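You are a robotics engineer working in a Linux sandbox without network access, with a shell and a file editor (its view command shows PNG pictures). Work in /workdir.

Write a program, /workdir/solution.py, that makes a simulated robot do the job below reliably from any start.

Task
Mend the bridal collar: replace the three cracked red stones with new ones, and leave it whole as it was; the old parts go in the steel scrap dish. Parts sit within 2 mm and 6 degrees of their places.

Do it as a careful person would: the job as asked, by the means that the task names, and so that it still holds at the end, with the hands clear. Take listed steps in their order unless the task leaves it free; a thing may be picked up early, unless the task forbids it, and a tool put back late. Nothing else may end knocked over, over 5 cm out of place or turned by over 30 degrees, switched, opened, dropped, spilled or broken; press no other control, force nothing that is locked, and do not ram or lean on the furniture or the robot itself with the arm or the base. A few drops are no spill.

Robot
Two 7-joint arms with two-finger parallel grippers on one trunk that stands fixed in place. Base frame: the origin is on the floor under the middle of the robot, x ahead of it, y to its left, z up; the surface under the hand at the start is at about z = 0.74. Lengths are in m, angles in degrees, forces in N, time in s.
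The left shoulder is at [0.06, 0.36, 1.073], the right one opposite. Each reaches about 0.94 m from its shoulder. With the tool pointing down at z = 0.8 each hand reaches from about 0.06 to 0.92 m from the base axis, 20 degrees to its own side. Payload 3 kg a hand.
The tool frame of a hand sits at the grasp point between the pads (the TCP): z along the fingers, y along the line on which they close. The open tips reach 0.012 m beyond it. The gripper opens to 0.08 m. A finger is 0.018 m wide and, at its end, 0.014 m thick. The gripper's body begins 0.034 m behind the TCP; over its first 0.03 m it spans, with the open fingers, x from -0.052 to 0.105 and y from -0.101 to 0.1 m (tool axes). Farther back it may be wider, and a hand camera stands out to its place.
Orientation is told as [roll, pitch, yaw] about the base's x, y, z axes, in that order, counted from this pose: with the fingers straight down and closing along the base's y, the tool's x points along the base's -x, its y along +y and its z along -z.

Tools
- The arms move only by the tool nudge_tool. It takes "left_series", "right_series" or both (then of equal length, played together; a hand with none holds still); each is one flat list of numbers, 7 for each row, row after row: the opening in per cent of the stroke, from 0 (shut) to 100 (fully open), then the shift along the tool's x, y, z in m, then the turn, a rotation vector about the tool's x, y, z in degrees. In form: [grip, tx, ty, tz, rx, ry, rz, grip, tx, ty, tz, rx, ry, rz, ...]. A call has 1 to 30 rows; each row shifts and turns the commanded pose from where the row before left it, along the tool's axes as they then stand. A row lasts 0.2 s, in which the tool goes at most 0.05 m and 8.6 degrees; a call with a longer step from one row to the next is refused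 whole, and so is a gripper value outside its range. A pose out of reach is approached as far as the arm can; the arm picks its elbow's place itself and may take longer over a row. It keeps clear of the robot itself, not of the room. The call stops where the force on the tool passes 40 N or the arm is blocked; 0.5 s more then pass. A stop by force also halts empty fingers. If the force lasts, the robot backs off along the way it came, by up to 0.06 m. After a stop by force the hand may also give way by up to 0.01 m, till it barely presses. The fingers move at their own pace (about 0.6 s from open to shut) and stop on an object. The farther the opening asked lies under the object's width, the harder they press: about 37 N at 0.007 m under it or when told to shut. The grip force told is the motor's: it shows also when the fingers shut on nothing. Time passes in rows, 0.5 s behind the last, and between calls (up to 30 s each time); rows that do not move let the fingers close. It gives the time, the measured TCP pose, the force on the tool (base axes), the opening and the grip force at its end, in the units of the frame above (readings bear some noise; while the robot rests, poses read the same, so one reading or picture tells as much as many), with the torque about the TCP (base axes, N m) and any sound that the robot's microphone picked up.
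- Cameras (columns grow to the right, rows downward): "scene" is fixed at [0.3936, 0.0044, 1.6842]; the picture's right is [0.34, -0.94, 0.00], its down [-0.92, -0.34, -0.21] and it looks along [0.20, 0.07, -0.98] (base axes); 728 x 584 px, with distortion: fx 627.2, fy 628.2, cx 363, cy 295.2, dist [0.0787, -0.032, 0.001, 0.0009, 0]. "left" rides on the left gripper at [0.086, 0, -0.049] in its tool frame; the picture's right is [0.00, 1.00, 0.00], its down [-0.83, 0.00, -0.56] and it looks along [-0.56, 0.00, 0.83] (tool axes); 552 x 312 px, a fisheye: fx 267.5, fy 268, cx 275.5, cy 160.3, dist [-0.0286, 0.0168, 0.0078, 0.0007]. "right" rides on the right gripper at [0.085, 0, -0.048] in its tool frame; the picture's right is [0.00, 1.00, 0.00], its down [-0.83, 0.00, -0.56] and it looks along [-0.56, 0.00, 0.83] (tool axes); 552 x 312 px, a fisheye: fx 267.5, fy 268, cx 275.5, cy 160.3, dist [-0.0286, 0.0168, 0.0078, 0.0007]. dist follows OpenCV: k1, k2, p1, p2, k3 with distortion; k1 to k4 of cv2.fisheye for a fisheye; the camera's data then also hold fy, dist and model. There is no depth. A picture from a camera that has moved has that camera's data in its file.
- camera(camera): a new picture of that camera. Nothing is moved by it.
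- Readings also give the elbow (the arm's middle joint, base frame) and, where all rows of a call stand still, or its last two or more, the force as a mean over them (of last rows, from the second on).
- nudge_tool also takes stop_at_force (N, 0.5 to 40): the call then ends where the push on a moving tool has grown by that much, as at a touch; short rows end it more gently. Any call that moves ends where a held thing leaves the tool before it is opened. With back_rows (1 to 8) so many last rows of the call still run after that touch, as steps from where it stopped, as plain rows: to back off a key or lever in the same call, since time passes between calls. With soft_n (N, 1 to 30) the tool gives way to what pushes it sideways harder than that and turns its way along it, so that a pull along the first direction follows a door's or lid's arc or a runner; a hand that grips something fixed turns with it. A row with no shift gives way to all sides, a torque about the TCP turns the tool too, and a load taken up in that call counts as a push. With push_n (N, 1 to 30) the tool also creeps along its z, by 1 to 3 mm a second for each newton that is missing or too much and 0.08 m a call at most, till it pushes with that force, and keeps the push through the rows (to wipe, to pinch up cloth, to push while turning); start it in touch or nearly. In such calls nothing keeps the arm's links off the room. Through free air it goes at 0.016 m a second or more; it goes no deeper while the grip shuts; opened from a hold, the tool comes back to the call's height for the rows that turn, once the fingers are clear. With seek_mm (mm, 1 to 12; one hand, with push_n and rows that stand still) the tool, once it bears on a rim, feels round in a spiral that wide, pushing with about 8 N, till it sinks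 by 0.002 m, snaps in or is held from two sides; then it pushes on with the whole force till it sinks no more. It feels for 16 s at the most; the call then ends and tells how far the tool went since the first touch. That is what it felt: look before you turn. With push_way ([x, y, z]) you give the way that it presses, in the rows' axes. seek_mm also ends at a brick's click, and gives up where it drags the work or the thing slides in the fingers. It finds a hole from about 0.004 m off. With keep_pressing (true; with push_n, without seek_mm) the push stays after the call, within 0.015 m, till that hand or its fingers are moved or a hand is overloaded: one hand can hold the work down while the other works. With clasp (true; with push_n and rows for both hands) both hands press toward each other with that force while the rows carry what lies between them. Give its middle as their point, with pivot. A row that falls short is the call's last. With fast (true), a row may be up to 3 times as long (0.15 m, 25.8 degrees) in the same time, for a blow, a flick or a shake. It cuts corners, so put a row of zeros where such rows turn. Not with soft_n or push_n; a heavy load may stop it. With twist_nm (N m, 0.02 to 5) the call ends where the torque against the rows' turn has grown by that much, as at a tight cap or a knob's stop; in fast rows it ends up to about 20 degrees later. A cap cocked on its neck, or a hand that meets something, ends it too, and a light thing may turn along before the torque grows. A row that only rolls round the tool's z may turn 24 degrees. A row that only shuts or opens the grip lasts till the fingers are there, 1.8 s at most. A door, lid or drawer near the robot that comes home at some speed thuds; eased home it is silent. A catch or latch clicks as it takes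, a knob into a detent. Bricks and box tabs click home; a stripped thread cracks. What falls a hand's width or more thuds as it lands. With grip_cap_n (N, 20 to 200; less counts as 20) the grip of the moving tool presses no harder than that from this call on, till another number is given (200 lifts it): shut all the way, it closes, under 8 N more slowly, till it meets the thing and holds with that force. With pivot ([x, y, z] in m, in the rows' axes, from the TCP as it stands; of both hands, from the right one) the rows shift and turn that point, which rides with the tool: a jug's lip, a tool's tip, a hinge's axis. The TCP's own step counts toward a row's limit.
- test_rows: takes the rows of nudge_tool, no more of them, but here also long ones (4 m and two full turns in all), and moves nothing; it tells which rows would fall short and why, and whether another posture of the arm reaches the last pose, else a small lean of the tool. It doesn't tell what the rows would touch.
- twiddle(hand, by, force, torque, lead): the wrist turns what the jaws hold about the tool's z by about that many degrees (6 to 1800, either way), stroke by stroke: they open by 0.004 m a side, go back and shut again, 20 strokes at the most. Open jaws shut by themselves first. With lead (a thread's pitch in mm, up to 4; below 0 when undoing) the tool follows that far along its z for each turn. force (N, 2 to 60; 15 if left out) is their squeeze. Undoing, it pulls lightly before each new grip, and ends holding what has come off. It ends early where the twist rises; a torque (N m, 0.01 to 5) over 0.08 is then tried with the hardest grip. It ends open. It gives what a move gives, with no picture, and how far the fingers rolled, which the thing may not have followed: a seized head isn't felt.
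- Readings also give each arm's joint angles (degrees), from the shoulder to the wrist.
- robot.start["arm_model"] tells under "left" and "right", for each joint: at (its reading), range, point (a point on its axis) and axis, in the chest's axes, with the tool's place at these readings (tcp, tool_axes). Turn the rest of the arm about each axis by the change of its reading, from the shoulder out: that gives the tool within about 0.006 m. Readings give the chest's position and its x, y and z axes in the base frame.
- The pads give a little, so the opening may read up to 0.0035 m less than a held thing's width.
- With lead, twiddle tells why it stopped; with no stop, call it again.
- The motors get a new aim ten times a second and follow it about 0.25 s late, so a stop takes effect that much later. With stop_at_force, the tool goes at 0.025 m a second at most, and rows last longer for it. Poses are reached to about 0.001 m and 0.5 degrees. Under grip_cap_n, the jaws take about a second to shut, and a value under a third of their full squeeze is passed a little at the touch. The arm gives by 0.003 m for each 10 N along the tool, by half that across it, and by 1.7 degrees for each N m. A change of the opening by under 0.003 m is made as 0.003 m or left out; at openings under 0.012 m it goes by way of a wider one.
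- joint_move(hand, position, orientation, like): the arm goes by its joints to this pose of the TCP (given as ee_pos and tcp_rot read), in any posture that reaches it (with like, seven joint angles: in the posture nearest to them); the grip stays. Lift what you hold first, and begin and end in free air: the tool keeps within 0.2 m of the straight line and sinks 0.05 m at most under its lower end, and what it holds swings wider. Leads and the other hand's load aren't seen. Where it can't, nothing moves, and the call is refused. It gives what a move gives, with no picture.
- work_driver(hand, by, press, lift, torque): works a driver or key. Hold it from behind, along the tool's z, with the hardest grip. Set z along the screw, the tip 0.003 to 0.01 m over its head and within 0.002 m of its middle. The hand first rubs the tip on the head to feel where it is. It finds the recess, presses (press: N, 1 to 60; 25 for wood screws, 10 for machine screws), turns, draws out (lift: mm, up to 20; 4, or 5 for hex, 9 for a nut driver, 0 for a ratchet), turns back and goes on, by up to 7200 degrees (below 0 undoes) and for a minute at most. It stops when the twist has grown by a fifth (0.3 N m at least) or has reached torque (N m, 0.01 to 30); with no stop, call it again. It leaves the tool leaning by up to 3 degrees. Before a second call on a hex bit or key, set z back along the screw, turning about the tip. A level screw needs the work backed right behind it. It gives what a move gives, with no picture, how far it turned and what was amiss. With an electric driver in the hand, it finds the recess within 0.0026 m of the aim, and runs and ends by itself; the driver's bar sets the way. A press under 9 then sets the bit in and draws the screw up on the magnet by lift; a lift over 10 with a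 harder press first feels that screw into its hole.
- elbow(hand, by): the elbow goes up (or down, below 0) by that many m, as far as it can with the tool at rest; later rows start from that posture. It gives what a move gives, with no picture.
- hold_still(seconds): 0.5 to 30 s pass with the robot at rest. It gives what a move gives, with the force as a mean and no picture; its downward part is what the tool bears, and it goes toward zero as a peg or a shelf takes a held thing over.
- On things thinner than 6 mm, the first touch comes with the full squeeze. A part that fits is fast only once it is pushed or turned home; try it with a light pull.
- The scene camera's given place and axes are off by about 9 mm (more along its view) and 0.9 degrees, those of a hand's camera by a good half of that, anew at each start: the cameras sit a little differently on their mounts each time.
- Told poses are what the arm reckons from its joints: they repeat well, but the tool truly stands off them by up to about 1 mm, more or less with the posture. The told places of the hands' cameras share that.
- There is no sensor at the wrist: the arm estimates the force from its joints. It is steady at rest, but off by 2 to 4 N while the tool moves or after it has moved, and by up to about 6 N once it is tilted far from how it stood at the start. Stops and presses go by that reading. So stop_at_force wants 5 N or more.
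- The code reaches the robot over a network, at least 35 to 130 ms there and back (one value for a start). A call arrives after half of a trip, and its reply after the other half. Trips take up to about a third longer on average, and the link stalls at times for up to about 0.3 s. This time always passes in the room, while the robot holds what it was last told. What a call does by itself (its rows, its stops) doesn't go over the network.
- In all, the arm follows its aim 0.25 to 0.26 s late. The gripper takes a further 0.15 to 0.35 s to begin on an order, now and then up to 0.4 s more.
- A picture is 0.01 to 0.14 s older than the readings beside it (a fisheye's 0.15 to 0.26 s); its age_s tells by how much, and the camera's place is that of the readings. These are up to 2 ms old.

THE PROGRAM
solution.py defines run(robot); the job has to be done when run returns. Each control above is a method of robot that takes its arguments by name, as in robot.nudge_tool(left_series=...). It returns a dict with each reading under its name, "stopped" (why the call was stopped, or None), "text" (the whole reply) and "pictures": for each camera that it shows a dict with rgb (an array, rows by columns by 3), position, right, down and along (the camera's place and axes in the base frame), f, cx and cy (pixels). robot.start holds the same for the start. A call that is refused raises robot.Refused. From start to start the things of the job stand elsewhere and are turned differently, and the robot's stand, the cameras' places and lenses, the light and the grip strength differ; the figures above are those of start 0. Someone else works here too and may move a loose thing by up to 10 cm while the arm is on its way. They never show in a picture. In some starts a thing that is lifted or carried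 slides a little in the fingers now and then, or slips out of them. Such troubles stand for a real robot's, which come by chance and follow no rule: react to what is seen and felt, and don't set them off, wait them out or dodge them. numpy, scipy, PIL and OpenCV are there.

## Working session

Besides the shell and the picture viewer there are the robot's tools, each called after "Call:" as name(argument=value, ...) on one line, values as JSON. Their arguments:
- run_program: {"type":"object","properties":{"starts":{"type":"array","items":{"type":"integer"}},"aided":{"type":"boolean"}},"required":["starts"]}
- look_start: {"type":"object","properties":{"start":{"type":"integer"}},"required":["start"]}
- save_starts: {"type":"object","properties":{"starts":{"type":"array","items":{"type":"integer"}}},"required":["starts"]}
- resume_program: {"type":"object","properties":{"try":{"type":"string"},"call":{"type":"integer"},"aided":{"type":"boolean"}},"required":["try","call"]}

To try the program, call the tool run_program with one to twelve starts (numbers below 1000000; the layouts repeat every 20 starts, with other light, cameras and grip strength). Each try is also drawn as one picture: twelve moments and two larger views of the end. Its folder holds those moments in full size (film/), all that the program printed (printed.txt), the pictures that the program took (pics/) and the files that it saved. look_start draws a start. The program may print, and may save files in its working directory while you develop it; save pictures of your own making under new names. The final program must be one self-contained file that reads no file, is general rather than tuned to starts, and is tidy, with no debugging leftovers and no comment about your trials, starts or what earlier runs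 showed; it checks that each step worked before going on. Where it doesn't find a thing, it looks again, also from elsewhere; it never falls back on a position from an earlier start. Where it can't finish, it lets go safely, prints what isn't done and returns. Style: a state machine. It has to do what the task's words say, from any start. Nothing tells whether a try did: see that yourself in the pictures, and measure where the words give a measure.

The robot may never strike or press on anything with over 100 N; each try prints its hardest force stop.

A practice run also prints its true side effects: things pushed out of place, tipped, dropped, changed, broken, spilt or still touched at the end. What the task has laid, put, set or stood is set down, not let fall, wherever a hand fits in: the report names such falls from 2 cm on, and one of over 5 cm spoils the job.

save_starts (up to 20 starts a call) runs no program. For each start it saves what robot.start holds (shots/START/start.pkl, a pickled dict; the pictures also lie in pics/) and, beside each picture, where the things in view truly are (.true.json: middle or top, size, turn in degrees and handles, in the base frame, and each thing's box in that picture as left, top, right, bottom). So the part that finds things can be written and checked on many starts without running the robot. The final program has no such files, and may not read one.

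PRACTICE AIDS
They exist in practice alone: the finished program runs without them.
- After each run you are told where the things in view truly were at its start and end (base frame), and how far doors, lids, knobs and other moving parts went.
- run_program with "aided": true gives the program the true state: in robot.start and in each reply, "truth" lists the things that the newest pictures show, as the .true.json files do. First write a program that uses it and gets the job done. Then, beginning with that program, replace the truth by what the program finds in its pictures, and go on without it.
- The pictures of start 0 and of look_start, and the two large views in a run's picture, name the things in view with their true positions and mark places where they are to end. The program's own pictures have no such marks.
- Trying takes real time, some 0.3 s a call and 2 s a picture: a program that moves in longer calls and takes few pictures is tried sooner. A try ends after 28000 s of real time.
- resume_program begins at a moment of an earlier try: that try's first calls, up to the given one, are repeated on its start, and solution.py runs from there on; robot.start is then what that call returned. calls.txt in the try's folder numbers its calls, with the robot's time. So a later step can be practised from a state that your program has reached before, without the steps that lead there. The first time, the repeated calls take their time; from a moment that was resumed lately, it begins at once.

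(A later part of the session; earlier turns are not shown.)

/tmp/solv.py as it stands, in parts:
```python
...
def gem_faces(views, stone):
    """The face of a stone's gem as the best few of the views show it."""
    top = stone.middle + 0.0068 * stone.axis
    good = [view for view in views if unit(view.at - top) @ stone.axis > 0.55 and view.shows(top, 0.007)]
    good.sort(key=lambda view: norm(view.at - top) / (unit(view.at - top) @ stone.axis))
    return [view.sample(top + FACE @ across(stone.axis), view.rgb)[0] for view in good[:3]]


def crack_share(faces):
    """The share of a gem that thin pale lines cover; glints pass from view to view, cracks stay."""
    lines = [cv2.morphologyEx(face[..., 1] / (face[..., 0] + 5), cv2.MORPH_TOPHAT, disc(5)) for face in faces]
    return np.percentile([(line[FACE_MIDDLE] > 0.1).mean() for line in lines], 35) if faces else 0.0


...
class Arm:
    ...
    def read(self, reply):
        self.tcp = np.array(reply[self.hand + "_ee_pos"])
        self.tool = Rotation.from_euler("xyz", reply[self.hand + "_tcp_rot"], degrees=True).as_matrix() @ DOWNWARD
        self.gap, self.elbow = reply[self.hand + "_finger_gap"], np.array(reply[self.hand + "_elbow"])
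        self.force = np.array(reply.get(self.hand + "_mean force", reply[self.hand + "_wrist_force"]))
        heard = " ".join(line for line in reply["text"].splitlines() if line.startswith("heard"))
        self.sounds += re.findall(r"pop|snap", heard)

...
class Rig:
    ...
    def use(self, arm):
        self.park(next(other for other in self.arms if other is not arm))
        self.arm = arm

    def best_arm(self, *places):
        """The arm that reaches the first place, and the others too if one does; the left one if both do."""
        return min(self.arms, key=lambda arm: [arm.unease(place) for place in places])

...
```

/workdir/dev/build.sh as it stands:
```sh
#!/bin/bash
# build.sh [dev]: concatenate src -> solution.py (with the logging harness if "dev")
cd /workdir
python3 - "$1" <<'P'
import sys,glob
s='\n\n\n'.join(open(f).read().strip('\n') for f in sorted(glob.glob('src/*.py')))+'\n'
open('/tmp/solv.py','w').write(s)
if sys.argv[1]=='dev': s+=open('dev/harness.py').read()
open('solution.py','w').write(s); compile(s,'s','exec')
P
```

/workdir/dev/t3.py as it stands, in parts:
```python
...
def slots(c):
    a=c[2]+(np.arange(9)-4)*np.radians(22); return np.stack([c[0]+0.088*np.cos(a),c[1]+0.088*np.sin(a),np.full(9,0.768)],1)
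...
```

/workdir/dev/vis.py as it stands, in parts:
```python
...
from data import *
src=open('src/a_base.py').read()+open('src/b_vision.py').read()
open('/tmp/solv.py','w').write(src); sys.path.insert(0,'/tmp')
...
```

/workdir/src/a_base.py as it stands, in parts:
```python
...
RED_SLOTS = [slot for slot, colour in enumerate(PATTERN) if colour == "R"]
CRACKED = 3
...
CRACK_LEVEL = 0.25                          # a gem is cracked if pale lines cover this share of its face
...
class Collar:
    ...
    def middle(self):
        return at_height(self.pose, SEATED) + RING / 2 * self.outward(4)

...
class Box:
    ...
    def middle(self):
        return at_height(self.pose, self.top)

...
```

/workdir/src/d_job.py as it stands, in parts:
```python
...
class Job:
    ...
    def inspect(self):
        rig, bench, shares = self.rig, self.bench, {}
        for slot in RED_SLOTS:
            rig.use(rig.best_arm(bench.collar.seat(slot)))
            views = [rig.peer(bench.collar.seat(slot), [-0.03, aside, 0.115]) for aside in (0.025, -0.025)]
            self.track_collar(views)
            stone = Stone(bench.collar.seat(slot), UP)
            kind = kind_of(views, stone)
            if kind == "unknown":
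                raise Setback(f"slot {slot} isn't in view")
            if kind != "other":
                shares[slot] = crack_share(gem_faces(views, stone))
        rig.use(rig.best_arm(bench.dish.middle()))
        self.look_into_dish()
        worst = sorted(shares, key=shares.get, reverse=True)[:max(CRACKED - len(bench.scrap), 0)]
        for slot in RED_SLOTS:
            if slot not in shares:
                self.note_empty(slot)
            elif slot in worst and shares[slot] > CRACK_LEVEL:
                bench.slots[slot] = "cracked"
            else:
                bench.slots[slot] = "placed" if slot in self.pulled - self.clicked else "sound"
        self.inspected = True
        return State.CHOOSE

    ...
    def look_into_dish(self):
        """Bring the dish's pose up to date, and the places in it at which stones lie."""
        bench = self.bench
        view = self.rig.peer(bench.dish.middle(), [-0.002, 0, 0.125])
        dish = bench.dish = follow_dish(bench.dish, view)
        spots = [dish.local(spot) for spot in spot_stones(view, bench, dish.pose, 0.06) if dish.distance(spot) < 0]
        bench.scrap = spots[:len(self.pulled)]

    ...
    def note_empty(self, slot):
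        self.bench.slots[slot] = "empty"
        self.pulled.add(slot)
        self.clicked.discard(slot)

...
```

```bash
cd /workdir && cat src/c_motion.py
```

```text
# ---------------------------------------------------------------- the room

def hand_points(gap):
    """Points on the outside of a hand, in its tool frame."""
    def points(*ranges):
        return grid(*ranges).reshape(-1, 3)

    finger = np.vstack([points([-0.009, 0, 0.009], [0, 0.007, 0.014], [TIP, 0.003, -0.007]),
                        points([-0.012, 0.012], [0, 0.012, 0.025], [-0.02])]) + [0, gap / 2, 0]
    body = np.vstack([points(np.linspace(-half, half, 4), np.linspace(-0.1, 0.1, 13), [z])
                      for half, z in ((0.036, -0.034), (0.053, -0.045))])
    camera = np.vstack([points([x], np.linspace(-0.03, 0.03, 5), [z]) for x, z in ((0.075, -0.034), (0.107, -0.058))])
    wrist = points([-0.06, 0.06], [-0.1, 0.1], [-0.07, -0.2])
    return np.vstack([finger, finger * [1, -1, 1], body, camera, wrist])


@dataclass
class Bench:
    """What is known of the things on the table."""
    board: Box = None
    collar: Collar = None
    block: Box = None
    dish: Box = None
    slots: dict = field(default_factory=dict)   # red slot: "sound", "cracked", "empty" or "placed" (not clicked)
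    loose: list = field(default_factory=list)   # stones that lie about
    scrap: list = field(default_factory=list)   # places of the stones in the dish, in its own frame

    def slots_that_are(self, *states):
        return [slot for slot, state in self.slots.items() if state in states]

    def filled(self):
        return [slot for slot in range(9) if self.slots.get(slot) != "empty"]

    def boxes(self):
        return [box for box in (self.block, self.board) if box]

    def floor(self, point):
        """The height of the top that lies under a point."""
        if self.dish and self.dish.distance(point) < 0:
            return DISH_FLOOR
        return next((box.top for box in self.boxes() if box.distance(point) < 0), TABLE)

    def clearance(self, poses, gap, but=None):
        """The room that is left round a hand at each pose, one stone aside; room from above counts threefold."""
        if not self.collar:
            return np.ones(len(poses))
        tcps, tools = map(np.array, zip(*poses))
        points = tcps[:, None] + hand_points(gap) @ tools.transpose(0, 2, 1)
        z = points[..., 2]
        stones = [Stone(seat, UP) for seat in self.collar.seat(self.filled())] + self.loose
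        prisms = [(-1, TABLE), (self.collar.distance(points), self.collar.top)]
        prisms += [(box.distance(points) - (0.004 if box is self.board else 0), box.top) for box in self.boxes()]
        if self.dish:
            edge = self.dish.distance(points)
            prisms += [(edge, DISH_FLOOR), (abs(edge + 0.003) - 0.003, self.dish.top)]
            stones += [Stone(self.dish.place(spot, DISH_FLOOR + HALF)) for spot in self.scrap]
        for stone in (stone for stone in stones if stone is not but):
            radius = 0.013 if stone.axis is None else 0.0095
            prisms.append((norm((points - stone.middle)[..., :2]) - radius, stone.middle[2] + 0.009))
        card = self.board.half[0] + 0.02 + 0.58 * (z - TABLE) - self.board.local(points)[..., 0]
        return np.min([card.min(1)] + [np.maximum(edge, 3 * (z - top)).min(1) for edge, top in prisms], axis=0)


# ---------------------------------------------------------------- moving

class Arm:
    """One arm: its last readings, its camera, and the stone that it holds (in the tool frame)."""

    def __init__(self, robot, hand):
        self.robot, self.hand, self.side = robot, hand, SIDE[hand]
        self.opening, self.held, self.sounds, self.calibrated = STROKE, None, [], False
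        self.read(robot.start)
        picture = robot.camera(camera=hand)["pictures"][hand]
        axes = Rotation.from_matrix(self.tool.T @ np.transpose([picture[way] for way in ("right", "down", "along")]))
        self.camera = Camera((picture["position"] - self.tcp) @ self.tool, axes.as_matrix(), np.ones(3))

    def read(self, reply):
        self.tcp = np.array(reply[self.hand + "_ee_pos"])
        self.tool = Rotation.from_euler("xyz", reply[self.hand + "_tcp_rot"], degrees=True).as_matrix() @ DOWNWARD
        self.gap, self.elbow = reply[self.hand + "_finger_gap"], np.array(reply[self.hand + "_elbow"])
        self.force = np.array(reply.get(self.hand + "_mean force", reply[self.hand + "_wrist_force"]))
        heard = " ".join(line for line in reply["text"].splitlines() if line.startswith("heard"))
        self.sounds += re.findall(r"pop|snap", heard)

    def heard(self, sound):
        """Whether this was the last sound."""
        return self.sounds[-1:] == [sound]

    def look(self):
        picture = self.robot.camera(camera=self.hand)["pictures"][self.hand]
        return View(self.camera, picture, self.tcp, self.tool, self.gap)

    def bearings(self, tool):
        """The yaw and the lean of a tool, as attitude takes them, with the yaw in this wrist's range."""
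        back = -tool[:, 2]
        lean = back[:2] * np.arctan2(norm(back[:2]), back[2]) / (norm(back[:2]) + 1e-12)
        spin, middle = attitude(0, lean).T @ tool, -self.side * np.pi / 3
        return np.r_[middle + wrap(np.arctan2(spin[0, 1], spin[0, 0]) - middle), lean]

    def stretch(self, tcp, tool=DOWNWARD):
        """How far the arm has to reach from its shoulder to its wrist."""
        span = tcp - WRIST * tool[:, 2] - SHOULDER[self.hand]
        return np.hypot(norm(np.cross(span, tool[:, 2])) - 0.088, span @ tool[:, 2])

    def unease(self, place, margin=0.0):
        """By how much a place is too far or too near to work at with ease."""
        return max(self.stretch(place) - EASY_REACH + margin, NEAR_REACH + 3 * margin - self.stretch(place), 0)

    def strain(self, tcp, tool):
        """Zero for an easy pose; over 1 for one that is too far or too near, or bends or twists the wrist too much."""
        way, stretch = unit((tcp - SHOULDER[self.hand])[:2]), self.stretch(tcp, tool)
        yaw, *lean = np.degrees(self.bearings(tool))
        bend = 115 * stretch - 25 + way @ lean
        bearing, sideways = np.degrees(np.arctan2(way[1], way[0])), np.array([-way[1], way[0]])
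        twist = abs(self.side * (yaw - bearing) + 45) + abs(sideways @ lean)
        return max(0, (stretch - EASY_REACH) / 0.04, (0.4 - stretch) / 0.12, (15 - bend) / 35, (twist - 70) / 70)

    def sweep(self, poses, step=0.04):
        """Poses a row apart, from the present one through the given ones."""
        corners, path = [np.r_[tcp, self.bearings(tool)] for tcp, tool in [(self.tcp, self.tool), *poses]], []
        for start, end in zip(corners, corners[1:]):
            rows = int(np.ceil(max(norm((end - start)[:3]) / step, norm((end - start)[3:]) / np.radians(7.5))))
            path += [(row[:3], attitude(row[3], row[4:])) for row in np.linspace(start, end, rows + 1)[1:]]
        return path

    def follow(self, path, rest=1, **options):
        """Go along the path and rest for some rows; returns why the arm was stopped, if it was."""
        steps = [np.r_[(tcp - tcp0) @ tool0, Rotation.from_matrix(tool0.T @ tool).as_rotvec(degrees=True)]
                 for (tcp0, tool0), (tcp, tool) in zip([(self.tcp, self.tool), *path], path)]
        rows = [np.r_[100 * self.opening / STROKE, step] for step in steps + [np.zeros(6)] * rest]
        for first in range(0, len(rows), 30):
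            reply = self.robot.nudge_tool(**{self.hand + "_series": np.ravel(rows[first:first + 30]).tolist()},
                                          **options)
            self.read(reply)
            if self.held and self.gap < 0.012:
                self.held = None
                raise Setback("a stone has slipped out of the fingers")
            if reply["stopped"]:
                return reply["stopped"]
        return None

    def mind_elbow(self):
        """Raise the elbow if it has swung aside; returns for how many rows it can't come too far out."""
        shoulder = SHOULDER[self.hand]
        outward = self.side * unit(np.cross(UP, self.tcp - WRIST * self.tool[:, 2] - shoulder))
        swung = (self.elbow - shoulder) @ outward
        if abs(swung) > 0.07 or (swung > 0.01 and self.side * self.elbow[1] > ELBOW_ROOM[self.hand] - 0.04):
            self.read(self.robot.elbow(hand=self.hand, by=0.3))
        return int(np.clip((ELBOW_ROOM[self.hand] - self.side * self.elbow[1]) / 0.01, 3, 15))

    def move(self, path, rest=1):
        stopped = self.follow(path, rest)
        if stopped:
            raise Setback(f"the {self.hand} arm was {stopped}")

    def unwind(self, tcp):
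        """Go there by the joints, into a posture like the one in which the arm began: with the elbow up."""
        reply = self.robot.joint_move(hand=self.hand, position=tcp.tolist(), orientation=[0, 0, 0],
                                      like=self.robot.start[self.hand + "_joint angles"])
        self.read(reply)
        if reply["stopped"]:
            raise Setback(f"the {self.hand} arm was {reply['stopped']}")

    def go(self, tcp, tool=None, step=0.04, rest=1):
        self.move(self.sweep([(tcp, self.tool if tool is None else tool)], step), rest)

    def creep(self, tcp, step):
        """Go down to there, or nearly, unless a touch is felt twice at the same height."""
        for _ in range(4):
            before = self.tcp[2]
            stopped = self.follow(self.sweep([(tcp, self.tool)], step), stop_at_force=TOUCH)
            if not stopped or self.tcp[2] - tcp[2] < 0.002:
                return True
            if before - self.tcp[2] < 0.001:
                break
        return False

    def lower(self, tcp, past=0.0):
        """Come down to the place and so far past it, in stages; returns how far above it the hand stays."""
        for height, step in ((0.014, 0.004), (0.007, 0.002), (-past, 0.0012)):
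            if self.tcp[2] > tcp[2] + height and not self.creep(tcp + height * UP, step):
                break
        return self.tcp[2] - tcp[2]

    def rock(self, edge, way, degrees, lift=0.0):
        """Tip the hand over that way about an edge, which rises meanwhile by the lift."""
        shares = np.linspace(0, 1, 11)[1:]
        tips = [turn(np.cross(UP, way) * np.radians(degrees) * share) for share in shares]
        self.move([(edge + share * lift * UP + tip @ (self.tcp - edge), tip @ self.tool)
                   for share, tip in zip(shares, tips)])

    def rise(self):
        """Go straight up to the height at which stones are carried."""
        self.go(at_height(self.tcp, max(self.tcp[2], HOVER - DEPTH * self.tool[2, 2])), step=0.01)

    def set_fingers(self, opening):
        self.opening, self.held = opening, None
        self.follow([])

    def grasp(self, stone):
        self.set_fingers(0)
        if not 0.014 < self.gap < 0.021:
            raise Setback("the fingers didn't close on the stone")
        self.held = Stone((stone.middle - self.tcp) @ self.tool * [1, 0, 1], stone.axis @ self.tool, stone.kind)

    def load(self):
        """The held stone in the base frame."""
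        return Stone(self.tcp + self.tool @ self.held.middle, self.tool @ self.held.axis, self.held.kind)


class Rig:
    """Moves one arm at a time clear of the things on the bench, while the other waits aside."""

    def __init__(self, robot, bench):
        self.arms, self.bench = [Arm(robot, hand) for hand in HANDS], bench
        self.swing = 0.0            # turns every view, so that a second look is taken from elsewhere

    def travel(self, tcp, tool, opening=None):
        """Take the hand to the pose by the lowest way that is clear."""
        arm = self.arm
        ends = [(arm.tcp, arm.tool), (tcp, tool)]
        arm.opening = arm.opening if opening is None else opening
        gap = max(arm.gap, arm.opening)
        needed = min(0.015, self.bench.clearance(ends, gap).min() - 0.002)
        detours = [[(at_height(end, max(end[2], height)) - [back, 0, 0], axes) for end, axes in ends]
                   for height, back in product((0.8, 0.82, 0.86, 0.92), (0, 0.04, 0.1))]
        for detour in [[]] + detours:
            if self.bench.clearance(ends + arm.sweep(detour + ends[1:], 0.01), gap).min() >= needed:
                break
        else:
            raise Setback(f"there is no clear way for the {arm.hand} hand")
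        path = arm.sweep(detour + ends[1:])
        while path:
            rows = arm.mind_elbow()
            arm.move(path[:rows], rest=int(rows >= len(path)))
            path = path[rows:]
        if norm(arm.tcp - tcp) > 0.003:
            arm.go(tcp, tool)
        if norm(arm.tcp - tcp) > 0.006 or norm(arm.tool - tool).max() > 0.06:
            raise Setback(f"the {arm.hand} hand doesn't reach its place")

    def park(self, arm):
        self.arm, place = arm, PARKED[arm.hand]
        if norm(arm.tcp - place) > 0.01:
            if arm.tcp[2] < ALOFT:
                self.travel(at_height(0.8 * arm.tcp + 0.2 * place, ALOFT), attitude(arm.bearings(arm.tool)[0]))
            try:
                arm.unwind(place)
            except arm.robot.Refused:
                self.travel(place, DOWNWARD)

    def use(self, arm):
        self.park(next(other for other in self.arms if other is not arm))
        self.arm = arm

    def best_arm(self, *places):
        """The arm that reaches the first place, and the others too if one does; the left one if both do."""
        return min(self.arms, key=lambda arm: [arm.unease(place) for place in places])

    def view(self, target, distance, lean=(20, 0), yaw=0):
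        """Look towards the target from about that far, with the hand leaned and turned by these degrees."""
        arm, tool = self.arm, attitude(np.radians(yaw) + self.swing, np.radians(lean))
        tcp = target - tool @ (arm.camera.lens + distance * arm.camera.axes[:, 2])
        for _ in range(60):
            if arm.stretch(tcp, tool) > EASY_REACH + 0.01:
                tcp = tcp + 0.005 * unit(at_height(SHOULDER[arm.hand] - tcp, 0))
            elif self.bench.clearance([(tcp, tool)], STROKE)[0] < 0.025:
                tcp = tcp + [-0.003, 0, 0.003]
        self.travel(tcp, tool, STROKE)
        return arm.look()

    def peer(self, target, offset):
        """Look at the target with the lens at this offset from it, or as near to there as the hand gets."""
        arm, lens = self.arm, target + turn(2 * self.swing * UP) @ offset
        tools = np.array([pitched(yaw, pitch) for yaw, pitch in product(np.radians(range(0, 360, 15)), PITCHES[2:-1])])
        turns = np.array([norm(arm.bearings(tool) - arm.bearings(arm.tool)) for tool in tools])
        for _ in range(15):
            right, down, along = (unit(target - lens) @ tools @ arm.camera.axes).T
            aside = (np.arctan2(right, along) / 0.6) ** 2 + (np.arctan2(down, along) / 0.2 + 0.45) ** 2
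            poses = [(lens - tool @ arm.camera.lens, tool) for tool in tools]
            costs = np.where(aside < 1.5, aside + 0.5 * turns, np.inf)
            costs[self.bench.clearance(poses, STROKE) < 0.02] = np.inf
            strains = np.array([arm.strain(*pose) for pose in poses])
            costs = np.where(strains < 0.8, costs + 2 * strains ** 2, np.inf)
            if costs.min() < np.inf:
                self.travel(*poses[costs.argmin()], None if arm.held else STROKE)
                return arm.look()
            outward = unit(at_height(lens - SHOULDER[arm.hand], 0))
            lens = lens + 0.01 * np.sign(0.45 - arm.stretch(lens)) * outward + 0.003 * UP
        raise Setback(f"the {arm.hand} hand can't look there")


# ---------------------------------------------------------------- planning

def righting(axis):
    """For a stone held with this axis: the pitch that brings it nearest to upright, and the tilt that stays."""
    wanted, low, high = np.arctan2(axis[0], -axis[2]), PITCHES[0], PITCHES[-1]
    pitch = np.clip((low + high) / 2 + wrap(wanted - (low + high) / 2), low, high)
    return pitch, abs(wrap(wanted - pitch))


def resting_pose(held, spot, floor, tool):
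    """The pose in which the held stone touches the floor at this spot."""
    return at_height(spot, floor + Stone(spot, tool @ held.axis).rest_height()) - tool @ held.middle, tool


def best_pose(arm, bench, poses, costs, but=None, ample=0.004):
    """The index of the pose with the best room for the fingers, at the least strain and cost (in mm of room)."""
    strains = np.array([arm.strain(*pose) for pose in poses])
    fit = np.flatnonzero(strains < 1)
    if len(fit):
        room = bench.clearance([poses[i] for i in fit], AJAR, but)
        best = np.argmax(1000 * np.minimum(room, ample) - strains[fit] ** 2 - np.asarray(costs)[fit])
        if room[best] > -0.002:
            return fit[best]
    raise Setback(f"the {arm.hand} hand has no room or no reach there")


def grasp_pose(arm, bench, stone, turning):
    """Where to take a loose stone by its collet; if turning, so that it can be brought far towards upright."""
    if abs(stone.axis[2]) > 0.96:
        yaws = np.radians(range(0, 360, 10))
    else:
        yaws = np.arctan2(stone.axis[1], stone.axis[0]) + np.radians([-6, 0, 6, 174, 180, 186])
    poses, costs = [], []
    for yaw, pitch in product(yaws, PITCHES if turning else [0.0]):
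        tool = pitched(yaw, pitch)
        axis = stone.axis @ tool
        next_pitch, tilt = righting(axis) if turning else (0.0, 0.0)
        lowest = (hand_points(AJAR) @ pitched(0, next_pitch)[2]).min()
        cost = 12 * tilt + 6 * abs(axis[1]) + (pitch - 0.1) ** 2 + (next_pitch - 0.1) ** 2
        for offset, depth in product((-3.5, -2, 0, 2, 3.5), (0, 1.3, 2.6)):
            held = Stone(np.array([offset / 1000, 0, DEPTH + depth / 1000]), axis)
            spare = resting_pose(held, np.zeros(3), 0, pitched(0, next_pitch))[0][2] + lowest
            poses.append((stone.middle - tool @ held.middle, tool))
            costs.append(cost + 0.04 * offset ** 2 + 0.15 * depth + 1000 * max(0.001 - spare, 0))
    return poses[best_pose(arm, bench, poses, costs, stone)]


def seat_tool(arm, bench, slot):
    """The tool axes for work on a slot: the pads face flats of its seat, and the camera is over other gems."""
    tools = [attitude(bench.collar.flat(slot) + way * np.pi / 2) for way in (-1, 1)]
    poses = [(bench.collar.seat(slot) + 0.02 * UP, tool) for tool in tools]
    return tools[best_pose(arm, bench, poses, [-0.4 * min(gems, 3) for gems in (8 - slot, slot)])]


def staging_pose(rig, spots):
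    """Where to set the held stone down as near to upright as may be: at a free spot that both arms reach."""
    arm, bench, poses, costs = rig.arm, rig.bench, [], []
    for spot in spots:
        crowding = max([0.08 - norm((stone.middle - spot)[:2]) for stone in bench.loose] + [0])
        unease = max(other.unease(spot, 0.03) for other in rig.arms)
        for yaw in np.radians(range(0, 360, 30)):
            poses.append(resting_pose(arm.held, spot, bench.floor(spot), pitched(yaw, righting(arm.held.axis)[0])))
            costs.append(200 * crowding + 200 * unease + 3 * norm(spot - arm.tcp))
    return poses[best_pose(arm, bench, poses, costs)]


def scrap_pose(arm, bench):
    """Where to set the held stone down in the dish, beside those that are there."""
    spots = grid([-0.012, 0, 0.012], [-0.027, 0, 0.027]).reshape(-1, 2)
    spots = [spot for spot in spots if all(norm(spot - other) > 0.022 for other in bench.scrap)] or spots
    options = list(product(spots, bench.dish.pose[2] + np.radians([0, 90, 180, 270])))
    poses = [resting_pose(arm.held, bench.dish.place(spot, 0), DISH_FLOOR, attitude(yaw)) for spot, yaw in options]
    return poses[best_pose(arm, bench, poses, [20 * abs(spot[0]) for spot, _ in options], ample=0.008)]
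```

```bash
cd /workdir && grep -n UNCLICKED src/*.py; python3 - <<'E'
import re
p='src/a_base.py'
s=open(p).read()
s=re.sub(r'UNCLICKED = .*\n','',s)
open(p,'w').write(s)
p='src/d_job.py'
s=open(p).read()
old='''            if kind != "other":
                shares[slot] = crack_share(gem_faces(views, stone))
        rig.use(rig.best_arm(bench.dish.middle()))
        self.look_into_dish()
        worst = sorted(shares, key=shares.get, reverse=True)[:max(CRACKED - len(bench.scrap), 0)]
        for slot in RED_SLOTS:
            if slot not in shares:
                self.note_empty(slot)
            elif slot in worst and shares[slot] > CRACK_LEVEL:
'''
new='''            if kind == "other":
                self.note_empty(slot)
            else:
                shares[slot] = crack_share(gem_faces(views, stone))
        rig.use(rig.best_arm(bench.dish.middle()))
        self.look_into_dish()
        worst = sorted(shares, key=shares.get, reverse=True)[:max(CRACKED - len(bench.scrap), 0)]
        for slot in shares:
            if slot in worst and shares[slot] > CRACK_LEVEL:
'''
assert old in s
print(s.count('bench.slots'))
print(re.findall(r'.*not bench.slots.*|.*slots.clear.*|.*if self.bench.slots.*',s))
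E
```

```text
src/a_base.py:38:UNCLICKED = 0.0012                          # a stone that is loose in its seat stands this much higher
18
['        if not bench.slots:', '                bench.slots.clear()', '              f"slots still to be mended: {open_slots}." if self.bench.slots else "the collar wasn\'t inspected.")']
```

```bash
cd /workdir && dev/build.sh && wc -l solution.py && awk 'length>120' solution.py | wc -l && (python3 -m pyflakes solution.py 2>&1 | head) ; grep -n -i -E "truth|open\(|debug|trial run|start [0-9]" solution.py; cp solution.py dev/solution_v2_clean.py; md5sum solution.py
```

```text
1375 solution.py
0
python3.13: No module named pyflakes
d1d7dd549014d526635e790fc88d403d  solution.py
```

Call:
run_program(starts=[1000,1001,1002,1003,1004,1005,1006,1007,1008,1009], aided=false)

```text
start 1000: the program ran to its end; ended at 366 s after 275 calls; force stops 0; side effects: none; picture: runs/040_start1000/film.png
truly, at the start (base frame, m): bridal collar middle [0.606, 0.028, 0.752], turned -110.0 degrees; red stone middle [0.651, 0.106, 0.76], turned -110.0 degrees; white stone middle [0.618, 0.11, 0.76], turned -110.0 degrees; red stone middle [0.572, 0.374, 0.748], turned -128.0 degrees; green stone middle [0.558, 0.08, 0.76], turned -110.0 degrees; red stone middle [0.509, 0.253, 0.757], turned 153.0 degrees; green stone middle [0.536, 0.018, 0.76], turned -110.0 degrees; red stone middle [0.544, -0.014, 0.76], turned -110.0 degrees; white stone middle [0.563, -0.042, 0.76], turned -110.0 degrees; red stone middle [0.557, 0.318, 0.757], turned -76.0 degrees; cracked red stone middle [0.585, 0.101, 0.76], turned -110.0 degrees; cracked red stone middle [0.541, 0.052, 0.76], turned -110.0 degrees; cracked red stone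 middle [0.591, -0.06, 0.76], turned -110.0 degrees; dish top [0.595, -0.167, 0.753], turned -90.0 degrees; pink stone middle [0.572, 0.243, 0.765], turned 90.0 degrees; steel scrap dish middle [0.595, -0.167, 0.758], turned -90.0 degrees
truly, at the end (base frame, m): bridal collar middle [0.607, 0.029, 0.752], turned -110.0 degrees; red stone middle [0.652, 0.107, 0.76], turned -110.0 degrees; white stone middle [0.618, 0.111, 0.76], turned -110.0 degrees; red stone middle [0.593, -0.059, 0.76], turned -79.0 degrees; green stone middle [0.559, 0.081, 0.76], turned -110.0 degrees; red stone middle [0.586, 0.102, 0.76], turned 162.0 degrees; green stone middle [0.537, 0.019, 0.76], turned -110.0 degrees; red stone middle [0.545, -0.014, 0.76], turned -110.0 degrees; white stone middle [0.564, -0.041, 0.76], turned -110.0 degrees; red stone middle [0.542, 0.052, 0.76], turned -96.0 degrees; cracked red stone middle [0.595, -0.168, 0.761], turned 150.0 degrees; cracked red stone middle [0.595, -0.14, 0.761], turned -89.0 degrees; cracked red stone middle [0.596, -0.196, 0.761], turned -149.0 degrees; dish top [0.595, -0.167, 0.753], turned -90.0 degrees
The collar is mended, and the cracked stones are in the dish.

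start 1001: the program ran to its end; ended at 582 s after 396 calls; force stops 0; side effects: none; picture: runs/040_start1001/film.png
truly, at the start (base frame, m): bridal collar middle [0.706, 0.084, 0.752], turned -83.0 degrees; red stone middle [0.711, 0.173, 0.76], turned -83.0 degrees; white stone middle [0.679, 0.162, 0.76], turned -83.0 degrees; red stone middle [0.656, 0.432, 0.748], turned 177.0 degrees; green stone middle [0.64, 0.109, 0.76], turned -83.0 degrees; red stone middle [0.738, 0.331, 0.757], turned 90.0 degrees; green stone middle [0.648, 0.044, 0.76], turned -83.0 degrees; red stone middle [0.67, 0.018, 0.76], turned -83.0 degrees; white stone middle [0.699, 0.002, 0.76], turned -83.0 degrees; red stone middle [0.671, 0.378, 0.757], turned -103.0 degrees; cracked red stone middle [0.654, 0.139, 0.76], turned -83.0 degrees; cracked red stone middle [0.637, 0.075, 0.76], turned -83.0 degrees; cracked red stone middle [0.733, -0.001, 0.76], turned -83.0 degrees; dish top [0.64, -0.118, 0.753], turned -91.0 degrees; pink stone middle [0.631, 0.292, 0.765], turned 89.0 degrees; stone holder middle [0.651, 0.292, 0.755], turned -91.0 degrees
truly, at the end (base frame, m): bridal collar middle [0.705, 0.085, 0.752], turned -83.0 degrees; red stone middle [0.711, 0.174, 0.76], turned -83.0 degrees; white stone middle [0.679, 0.163, 0.76], turned -83.0 degrees; red stone middle [0.731, 0.0, 0.76], turned -106.0 degrees; green stone middle [0.639, 0.111, 0.76], turned -83.0 degrees; red stone middle [0.637, 0.077, 0.76], turned 130.0 degrees; green stone middle [0.647, 0.045, 0.76], turned -83.0 degrees; red stone middle [0.668, 0.019, 0.76], turned -83.0 degrees; white stone middle [0.698, 0.003, 0.76], turned -83.0 degrees; red stone middle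 [0.654, 0.141, 0.76], turned -61.0 degrees; cracked red stone middle [0.64, -0.119, 0.761], turned 148.0 degrees; cracked red stone middle [0.641, -0.092, 0.761], turned -72.0 degrees; cracked red stone middle [0.639, -0.147, 0.761], turned 29.0 degrees; dish top [0.64, -0.118, 0.753], turned -91.0 degrees
Pick: the stone isn't where it was.
The collar is mended, and the cracked stones are in the dish.

start 1002: the program ran to its end; ended at 410 s after 304 calls; force stops 0; side effects: none; picture: runs/040_start1002/film.png
truly, at the start (base frame, m): bridal collar middle [0.606, -0.017, 0.752], turned -77.0 degrees; red stone middle [0.602, 0.072, 0.76], turned -77.0 degrees; white stone middle [0.572, 0.057, 0.76], turned -77.0 degrees; red stone middle [0.494, 0.029, 0.748], turned 170.0 degrees; green stone middle [0.538, 0.001, 0.76], turned -77.0 degrees; red stone middle [0.55, 0.334, 0.748], turned -60.0 degrees; green stone middle [0.553, -0.063, 0.76], turned -77.0 degrees; red stone middle [0.577, -0.087, 0.76], turned -77.0 degrees; white stone middle [0.608, -0.099, 0.76], turned -77.0 degrees; red stone middle [0.544, 0.237, 0.757], turned 79.0 degrees; cracked red stone middle [0.55, 0.032, 0.76], turned -77.0 degrees; cracked red stone middle [0.539, -0.033, 0.76], turned -77.0 degrees; cracked red stone middle [0.642, -0.099, 0.76], turned -77.0 degrees; dish top [0.595, -0.205, 0.753], turned -90.0 degrees; purple stone middle [0.615, 0.187, 0.765], turned 90.0 degrees; pink stone middle [0.575, 0.205, 0.765], turned 90.0 degrees
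truly, at the end (base frame, m): bridal collar middle [0.605, -0.018, 0.752], turned -77.0 degrees; red stone middle [0.6, 0.072, 0.76], turned -77.0 degrees; white stone middle [0.57, 0.057, 0.76], turned -77.0 degrees; red stone middle [0.641, -0.099, 0.76], turned 152.0 degrees; green stone middle [0.537, 0.0, 0.76], turned -77.0 degrees; red stone middle [0.538, -0.033, 0.76], turned -46.0 degrees; green stone middle [0.552, -0.064, 0.76], turned -77.0 degrees; red stone middle [0.576, -0.087, 0.76], turned -77.0 degrees; white stone middle [0.607, -0.099, 0.76], turned -77.0 degrees; red stone middle [0.548, 0.032, 0.76], turned -58.0 degrees; cracked red stone middle [0.596, -0.233, 0.761], turned -30.0 degrees; cracked red stone middle [0.594, -0.204, 0.761], turned -89.0 degrees; cracked red stone middle [0.595, -0.178, 0.761], turned 30.0 degrees; dish top [0.595, -0.205, 0.753], turned -90.0 degrees
The collar is mended, and the cracked stones are in the dish.

start 1003: the program ran to its end; ended at 360 s after 272 calls; force stops 0; side effects: none; picture: runs/040_start1003/film.png
truly, at the start (base frame, m): bridal collar middle [0.669, 0.104, 0.752], turned -104.0 degrees; red stone middle [0.706, 0.185, 0.76], turned -104.0 degrees; white stone middle [0.672, 0.186, 0.76], turned -104.0 degrees; red stone middle [0.583, 0.394, 0.757], turned 19.0 degrees; green stone middle [0.616, 0.151, 0.76], turned -104.0 degrees; red stone middle [0.544, 0.297, 0.748], turned -121.0 degrees; green stone middle [0.6, 0.087, 0.76], turned -104.0 degrees; red stone middle [0.611, 0.055, 0.76], turned -104.0 degrees; white stone middle [0.633, 0.03, 0.76], turned -104.0 degrees; red stone middle [0.674, 0.236, 0.757], turned 13.0 degrees; cracked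 red stone middle [0.641, 0.174, 0.76], turned -104.0 degrees; cracked red stone middle [0.602, 0.121, 0.76], turned -104.0 degrees; cracked red stone middle [0.663, 0.015, 0.76], turned -104.0 degrees; dish top [0.645, -0.105, 0.753], turned -90.0 degrees; steel scrap dish middle [0.645, -0.105, 0.758], turned -90.0 degrees; pink stone middle [0.625, 0.305, 0.765], turned 90.0 degrees
truly, at the end (base frame, m): bridal collar middle [0.668, 0.102, 0.752], turned -104.0 degrees; red stone middle [0.705, 0.184, 0.76], turned -104.0 degrees; white stone middle [0.671, 0.184, 0.76], turned -104.0 degrees; red stone middle [0.662, 0.013, 0.76], turned -26.0 degrees; green stone middle [0.615, 0.15, 0.76], turned -104.0 degrees; red stone middle [0.64, 0.172, 0.76], turned -104.0 degrees; green stone middle [0.599, 0.086, 0.76], turned -104.0 degrees; red stone middle [0.61, 0.054, 0.76], turned -104.0 degrees; white stone middle [0.632, 0.028, 0.76], turned -104.0 degrees; red stone middle [0.601, 0.119, 0.76], turned -1.0 degrees; cracked red stone middle [0.644, -0.104, 0.761], turned 150.0 degrees; cracked red stone middle [0.644, -0.077, 0.761], turned -90.0 degrees; cracked red stone middle [0.646, -0.131, 0.761], turned -150.0 degrees; dish top [0.645, -0.105, 0.753], turned -90.0 degrees; pink stone middle [0.625, 0.305, 0.765], turned 90.0 degrees
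The collar is mended, and the cracked stones are in the dish.

start 1004: the program ran to its end; ended at 575 s after 415 calls; force stops 0; side effects: none; picture: runs/040_start1004/film.png
truly, at the start (base frame, m): bridal collar middle [0.657, 0.064, 0.752], turned -100.0 degrees; red stone middle [0.688, 0.148, 0.76], turned -100.0 degrees; white stone middle [0.654, 0.146, 0.76], turned -100.0 degrees; red stone middle [0.684, 0.342, 0.757], turned 119.0 degrees; green stone middle [0.601, 0.107, 0.76], turned -100.0 degrees; red stone middle [0.595, 0.384, 0.749], turned 34.0 degrees; green stone middle [0.59, 0.042, 0.76], turned -100.0 degrees; red stone middle [0.603, 0.011, 0.76], turned -100.0 degrees; white stone middle [0.627, -0.012, 0.76], turned -100.0 degrees; red stone middle [0.44, 0.194, 0.748], turned 135.0 degrees; cracked red stone middle [0.624, 0.132, 0.76], turned -100.0 degrees; cracked red stone middle [0.589, 0.076, 0.76], turned -100.0 degrees; cracked red stone middle [0.658, -0.025, 0.76], turned -100.0 degrees; dish top [0.6, -0.148, 0.753], turned -88.0 degrees; pink stone middle [0.569, 0.262, 0.765], turned 92.0 degrees; purple stone middle [0.609, 0.245, 0.765], turned 92.0 degrees
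truly, at the end (base frame, m): bridal collar middle [0.656, 0.061, 0.752], turned -101.0 degrees; red stone middle [0.688, 0.145, 0.76], turned -101.0 degrees; white stone middle [0.655, 0.144, 0.76], turned -101.0 degrees; red stone middle [0.656, -0.028, 0.76], turned -141.0 degrees; green stone middle [0.601, 0.106, 0.76], turned -101.0 degrees; red stone middle [0.588, 0.074, 0.76], turned 58.0 degrees; green stone middle [0.589, 0.041, 0.76], turned -101.0 degrees; red stone middle [0.601, 0.01, 0.76], turned -101.0 degrees; white stone middle [0.625, -0.014, 0.76], turned -101.0 degrees; red stone middle [0.624, 0.13, 0.76], turned -157.0 degrees; cracked red stone middle [0.6, -0.149, 0.761], turned 153.0 degrees; cracked red stone middle [0.599, -0.122, 0.761], turned -88.0 degrees; cracked red stone middle [0.602, -0.174, 0.761], turned -147.0 degrees; dish top [0.6, -0.148, 0.753], turned -88.0 degrees; pink stone middle [0.569, 0.262, 0.765], turned 92.0 degrees
Pull: the collar comes up with the stone.
Pick: the stone isn't where it was.
The collar is mended, and the cracked stones are in the dish.

start 1005: the program ran to its end; ended at 419 s after 303 calls; force stops 0; side effects: none; picture: runs/040_start1005/film.png
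truly, at the start (base frame, m): bridal collar middle [0.61, 0.105, 0.752], turned -93.0 degrees; red stone middle [0.632, 0.192, 0.76], turned -93.0 degrees; white stone middle [0.599, 0.187, 0.76], turned -93.0 degrees; red stone middle [0.545, 0.419, 0.757], turned 91.0 degrees; green stone middle [0.55, 0.142, 0.76], turned -93.0 degrees; red stone middle [0.617, 0.374, 0.757], turned -29.0 degrees; green stone middle [0.546, 0.076, 0.76], turned -93.0 degrees; red stone middle [0.563, 0.047, 0.76], turned -93.0 degrees; white stone middle [0.589, 0.026, 0.76], turned -93.0 degrees; red stone middle [0.498, 0.286, 0.749], turned 73.0 degrees; cracked red stone middle [0.57, 0.169, 0.76], turned -93.0 degrees; cracked red stone middle [0.542, 0.11, 0.76], turned -93.0 degrees; cracked red stone middle [0.621, 0.017, 0.76], turned -93.0 degrees; dish top [0.595, -0.105, 0.753], turned -90.0 degrees; steel scrap dish middle [0.595, -0.105, 0.758], turned -90.0 degrees; pink stone middle [0.575, 0.305, 0.765], turned 90.0 degrees
truly, at the end (base frame, m): bridal collar middle [0.609, 0.106, 0.752], turned -94.0 degrees; red stone middle [0.632, 0.193, 0.76], turned -94.0 degrees; white stone middle [0.599, 0.188, 0.76], turned -94.0 degrees; red stone middle [0.619, 0.018, 0.76], turned 56.0 degrees; green stone middle [0.549, 0.144, 0.76], turned -94.0 degrees; red stone middle [0.541, 0.112, 0.76], turned -32.0 degrees; green stone middle [0.545, 0.078, 0.76], turned -94.0 degrees; red stone middle [0.561, 0.049, 0.76], turned -94.0 degrees; white stone middle [0.587, 0.027, 0.76], turned -94.0 degrees; red stone middle [0.57, 0.171, 0.76], turned 125.0 degrees; cracked red stone middle [0.595, -0.132, 0.761], turned 147.0 degrees; cracked red stone middle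 [0.594, -0.105, 0.761], turned -89.0 degrees; cracked red stone middle [0.594, -0.079, 0.761], turned -149.0 degrees; dish top [0.595, -0.105, 0.753], turned -90.0 degrees; pink stone middle [0.575, 0.305, 0.765], turned 90.0 degrees; purple stone middle [0.615, 0.287, 0.765], turned 90.0 degrees
The collar is mended, and the cracked stones are in the dish.

start 1006: the program ran to its end; ended at 426 s after 316 calls; force stops 0; side effects: none; picture: runs/040_start1006/film.png
truly, at the start (base frame, m): bridal collar middle [0.609, 0.06, 0.752], turned -95.0 degrees; red stone middle [0.632, 0.147, 0.76], turned -95.0 degrees; white stone middle [0.599, 0.142, 0.76], turned -95.0 degrees; red stone middle [0.53, 0.206, 0.757], turned 85.0 degrees; green stone middle [0.55, 0.099, 0.76], turned -95.0 degrees; red stone middle [0.475, 0.035, 0.748], turned 53.0 degrees; green stone middle [0.544, 0.033, 0.76], turned -95.0 degrees; red stone middle [0.56, 0.004, 0.76], turned -95.0 degrees; white stone middle [0.586, -0.018, 0.76], turned -95.0 degrees; red stone middle [0.495, 0.308, 0.748], turned 154.0 degrees; cracked red stone middle [0.57, 0.125, 0.76], turned -95.0 degrees; cracked red stone middle [0.54, 0.067, 0.76], turned -95.0 degrees; cracked red stone middle [0.618, -0.028, 0.76], turned -95.0 degrees; dish top [0.595, -0.155, 0.753], turned -90.0 degrees; pink stone middle [0.575, 0.255, 0.765], turned 90.0 degrees; steel scrap dish middle [0.595, -0.155, 0.758], turned -90.0 degrees
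truly, at the end (base frame, m): bridal collar middle [0.609, 0.061, 0.752], turned -94.0 degrees; red stone middle [0.631, 0.148, 0.76], turned -94.0 degrees; white stone middle [0.598, 0.143, 0.76], turned -94.0 degrees; red stone middle [0.569, 0.125, 0.76], turned 110.0 degrees; green stone middle [0.549, 0.099, 0.76], turned -94.0 degrees; red stone middle [0.619, -0.028, 0.76], turned 118.0 degrees; green stone middle [0.544, 0.033, 0.76], turned -94.0 degrees; red stone middle [0.561, 0.003, 0.76], turned -94.0 degrees; white stone middle [0.587, -0.018, 0.76], turned -94.0 degrees; red stone middle [0.54, 0.066, 0.76], turned 60.0 degrees; cracked red stone middle [0.595, -0.156, 0.761], turned 150.0 degrees; cracked red stone middle [0.595, -0.128, 0.761], turned -90.0 degrees; cracked red stone middle [0.594, -0.182, 0.761], turned -149.0 degrees; dish top [0.595, -0.155, 0.753], turned -90.0 degrees; pink stone middle [0.575, 0.255, 0.765], turned 90.0 degrees
The collar is mended, and the cracked stones are in the dish.

start 1007: the program ran to its end; ended at 568 s after 412 calls; force stops 0; side effects: none; picture: runs/040_start1007/film.png
truly, at the start (base frame, m): bridal collar middle [0.667, 0.022, 0.752], turned -87.0 degrees; red stone middle [0.678, 0.111, 0.76], turned -87.0 degrees; white stone middle [0.646, 0.102, 0.76], turned -87.0 degrees; red stone middle [0.495, 0.13, 0.748], turned -148.0 degrees; green stone middle [0.603, 0.052, 0.76], turned -87.0 degrees; red stone middle [0.588, 0.286, 0.757], turned -16.0 degrees; green stone middle [0.606, -0.014, 0.76], turned -87.0 degrees; red stone middle [0.626, -0.041, 0.76], turned -87.0 degrees; white stone middle [0.655, -0.059, 0.76], turned -87.0 degrees; red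 stone middle [0.525, 0.059, 0.748], turned 98.0 degrees; cracked red stone middle [0.62, 0.081, 0.76], turned -87.0 degrees; cracked red stone middle [0.598, 0.019, 0.76], turned -87.0 degrees; cracked red stone middle [0.688, -0.065, 0.76], turned -87.0 degrees; dish top [0.645, -0.155, 0.753], turned -90.0 degrees; pink stone middle [0.625, 0.255, 0.765], turned 90.0 degrees; steel scrap dish middle [0.645, -0.155, 0.758], turned -90.0 degrees
truly, at the end (base frame, m): bridal collar middle [0.665, 0.023, 0.752], turned -87.0 degrees; red stone middle [0.676, 0.112, 0.76], turned -87.0 degrees; white stone middle [0.644, 0.103, 0.76], turned -87.0 degrees; red stone middle [0.618, 0.082, 0.76], turned -68.0 degrees; green stone middle [0.601, 0.053, 0.76], turned -87.0 degrees; red stone middle [0.686, -0.064, 0.76], turned -126.0 degrees; green stone middle [0.604, -0.013, 0.76], turned -87.0 degrees; red stone middle [0.624, -0.04, 0.76], turned -87.0 degrees; white stone middle [0.653, -0.058, 0.76], turned -87.0 degrees; red stone middle [0.596, 0.02, 0.76], turned 8.0 degrees; cracked red stone middle [0.646, -0.183, 0.761], turned -30.0 degrees; cracked red stone middle [0.644, -0.157, 0.761], turned -90.0 degrees; cracked red stone middle [0.645, -0.127, 0.761], turned 33.0 degrees; dish top [0.645, -0.155, 0.753], turned -90.0 degrees
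Examine: no stone lies where one was expected.
The collar is mended, and the cracked stones are in the dish.

start 1008: the program ran to its end; ended at 524 s after 361 calls; force stops 0; side effects: none; picture: runs/040_start1008/film.png
truly, at the start (base frame, m): bridal collar middle [0.662, 0.062, 0.752], turned -93.0 degrees; red stone middle [0.683, 0.149, 0.76], turned -93.0 degrees; white stone middle [0.65, 0.143, 0.76], turned -93.0 degrees; red stone middle [0.479, 0.206, 0.748], turned 34.0 degrees; green stone middle [0.602, 0.098, 0.76], turned -93.0 degrees; red stone middle [0.613, 0.165, 0.758], turned 37.0 degrees; green stone middle [0.599, 0.032, 0.76], turned -93.0 degrees; red stone middle [0.616, 0.003, 0.76], turned -93.0 degrees; white stone middle [0.642, -0.017, 0.76], turned -93.0 degrees; red stone middle [0.52, 0.357, 0.757], turned 29.0 degrees; cracked red stone middle [0.621, 0.125, 0.76], turned -93.0 degrees; cracked red stone middle [0.594, 0.065, 0.76], turned -93.0 degrees; cracked red stone middle [0.675, -0.026, 0.76], turned -93.0 degrees; dish top [0.59, -0.151, 0.753], turned -91.0 degrees; pink stone middle [0.58, 0.259, 0.765], turned 89.0 degrees; purple stone middle [0.619, 0.241, 0.765], turned 89.0 degrees
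truly, at the end (base frame, m): bridal collar middle [0.664, 0.063, 0.752], turned -92.0 degrees; red stone middle [0.683, 0.15, 0.76], turned -92.0 degrees; white stone middle [0.65, 0.144, 0.76], turned -92.0 degrees; red stone middle [0.622, 0.126, 0.76], turned 110.0 degrees; green stone middle [0.603, 0.098, 0.76], turned -92.0 degrees; red stone middle [0.595, 0.066, 0.76], turned -8.0 degrees; green stone middle [0.6, 0.033, 0.76], turned -92.0 degrees; red stone middle [0.618, 0.004, 0.76], turned -92.0 degrees; white stone middle [0.644, -0.017, 0.76], turned -92.0 degrees; red stone middle [0.677, -0.025, 0.76], turned -3.0 degrees; cracked red stone middle [0.59, -0.179, 0.761], turned 146.0 degrees; cracked red stone middle [0.591, -0.151, 0.761], turned -102.0 degrees; cracked red stone middle [0.589, -0.125, 0.761], turned -151.0 degrees; dish top [0.59, -0.151, 0.753], turned -91.0 degrees; pink stone middle [0.58, 0.259, 0.765], turned 89.0 degrees
The collar is mended, and the cracked stones are in the dish.

start 1009: the program ran to its end; ended at 472 s after 320 calls; force stops 0; side effects: none; picture: runs/040_start1009/film.png
truly, at the start (base frame, m): bridal collar middle [0.614, 0.033, 0.752], turned -82.0 degrees; red stone middle [0.618, 0.123, 0.76], turned -82.0 degrees; white stone middle [0.587, 0.111, 0.76], turned -82.0 degrees; red stone middle [0.64, 0.352, 0.757], turned -45.0 degrees; green stone middle [0.548, 0.057, 0.76], turned -82.0 degrees; red stone middle [0.582, 0.341, 0.757], turned 167.0 degrees; green stone middle [0.557, -0.008, 0.76], turned -82.0 degrees; red stone middle [0.579, -0.033, 0.76], turned -82.0 degrees; white stone middle [0.609, -0.049, 0.76], turned -82.0 degrees; red stone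 middle [0.491, 0.07, 0.748], turned 48.0 degrees; cracked red stone middle [0.562, 0.088, 0.76], turned -82.0 degrees; cracked red stone middle [0.546, 0.024, 0.76], turned -82.0 degrees; cracked red stone middle [0.642, -0.051, 0.76], turned -82.0 degrees; dish top [0.593, -0.155, 0.753], turned -90.0 degrees; purple stone middle [0.614, 0.237, 0.765], turned 90.0 degrees; pink stone middle [0.574, 0.255, 0.765], turned 90.0 degrees
truly, at the end (base frame, m): bridal collar middle [0.614, 0.034, 0.752], turned -82.0 degrees; red stone middle [0.618, 0.124, 0.76], turned -82.0 degrees; white stone middle [0.586, 0.112, 0.76], turned -82.0 degrees; red stone middle [0.642, -0.05, 0.76], turned -66.0 degrees; green stone middle [0.548, 0.059, 0.76], turned -82.0 degrees; red stone middle [0.562, 0.089, 0.76], turned 21.0 degrees; green stone middle [0.556, -0.006, 0.76], turned -82.0 degrees; red stone middle [0.578, -0.032, 0.76], turned -82.0 degrees; white stone middle [0.608, -0.047, 0.76], turned -82.0 degrees; red stone middle [0.546, 0.025, 0.76], turned -33.0 degrees; cracked red stone middle [0.593, -0.155, 0.761], turned 149.0 degrees; cracked red stone middle [0.593, -0.129, 0.761], turned -89.0 degrees; cracked red stone middle [0.593, -0.182, 0.761], turned -150.0 degrees; dish top [0.593, -0.155, 0.753], turned -90.0 degrees; pink stone middle [0.574, 0.255, 0.765], turned 90.0 degrees
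The collar is mended, and the cracked stones are in the dish.
```

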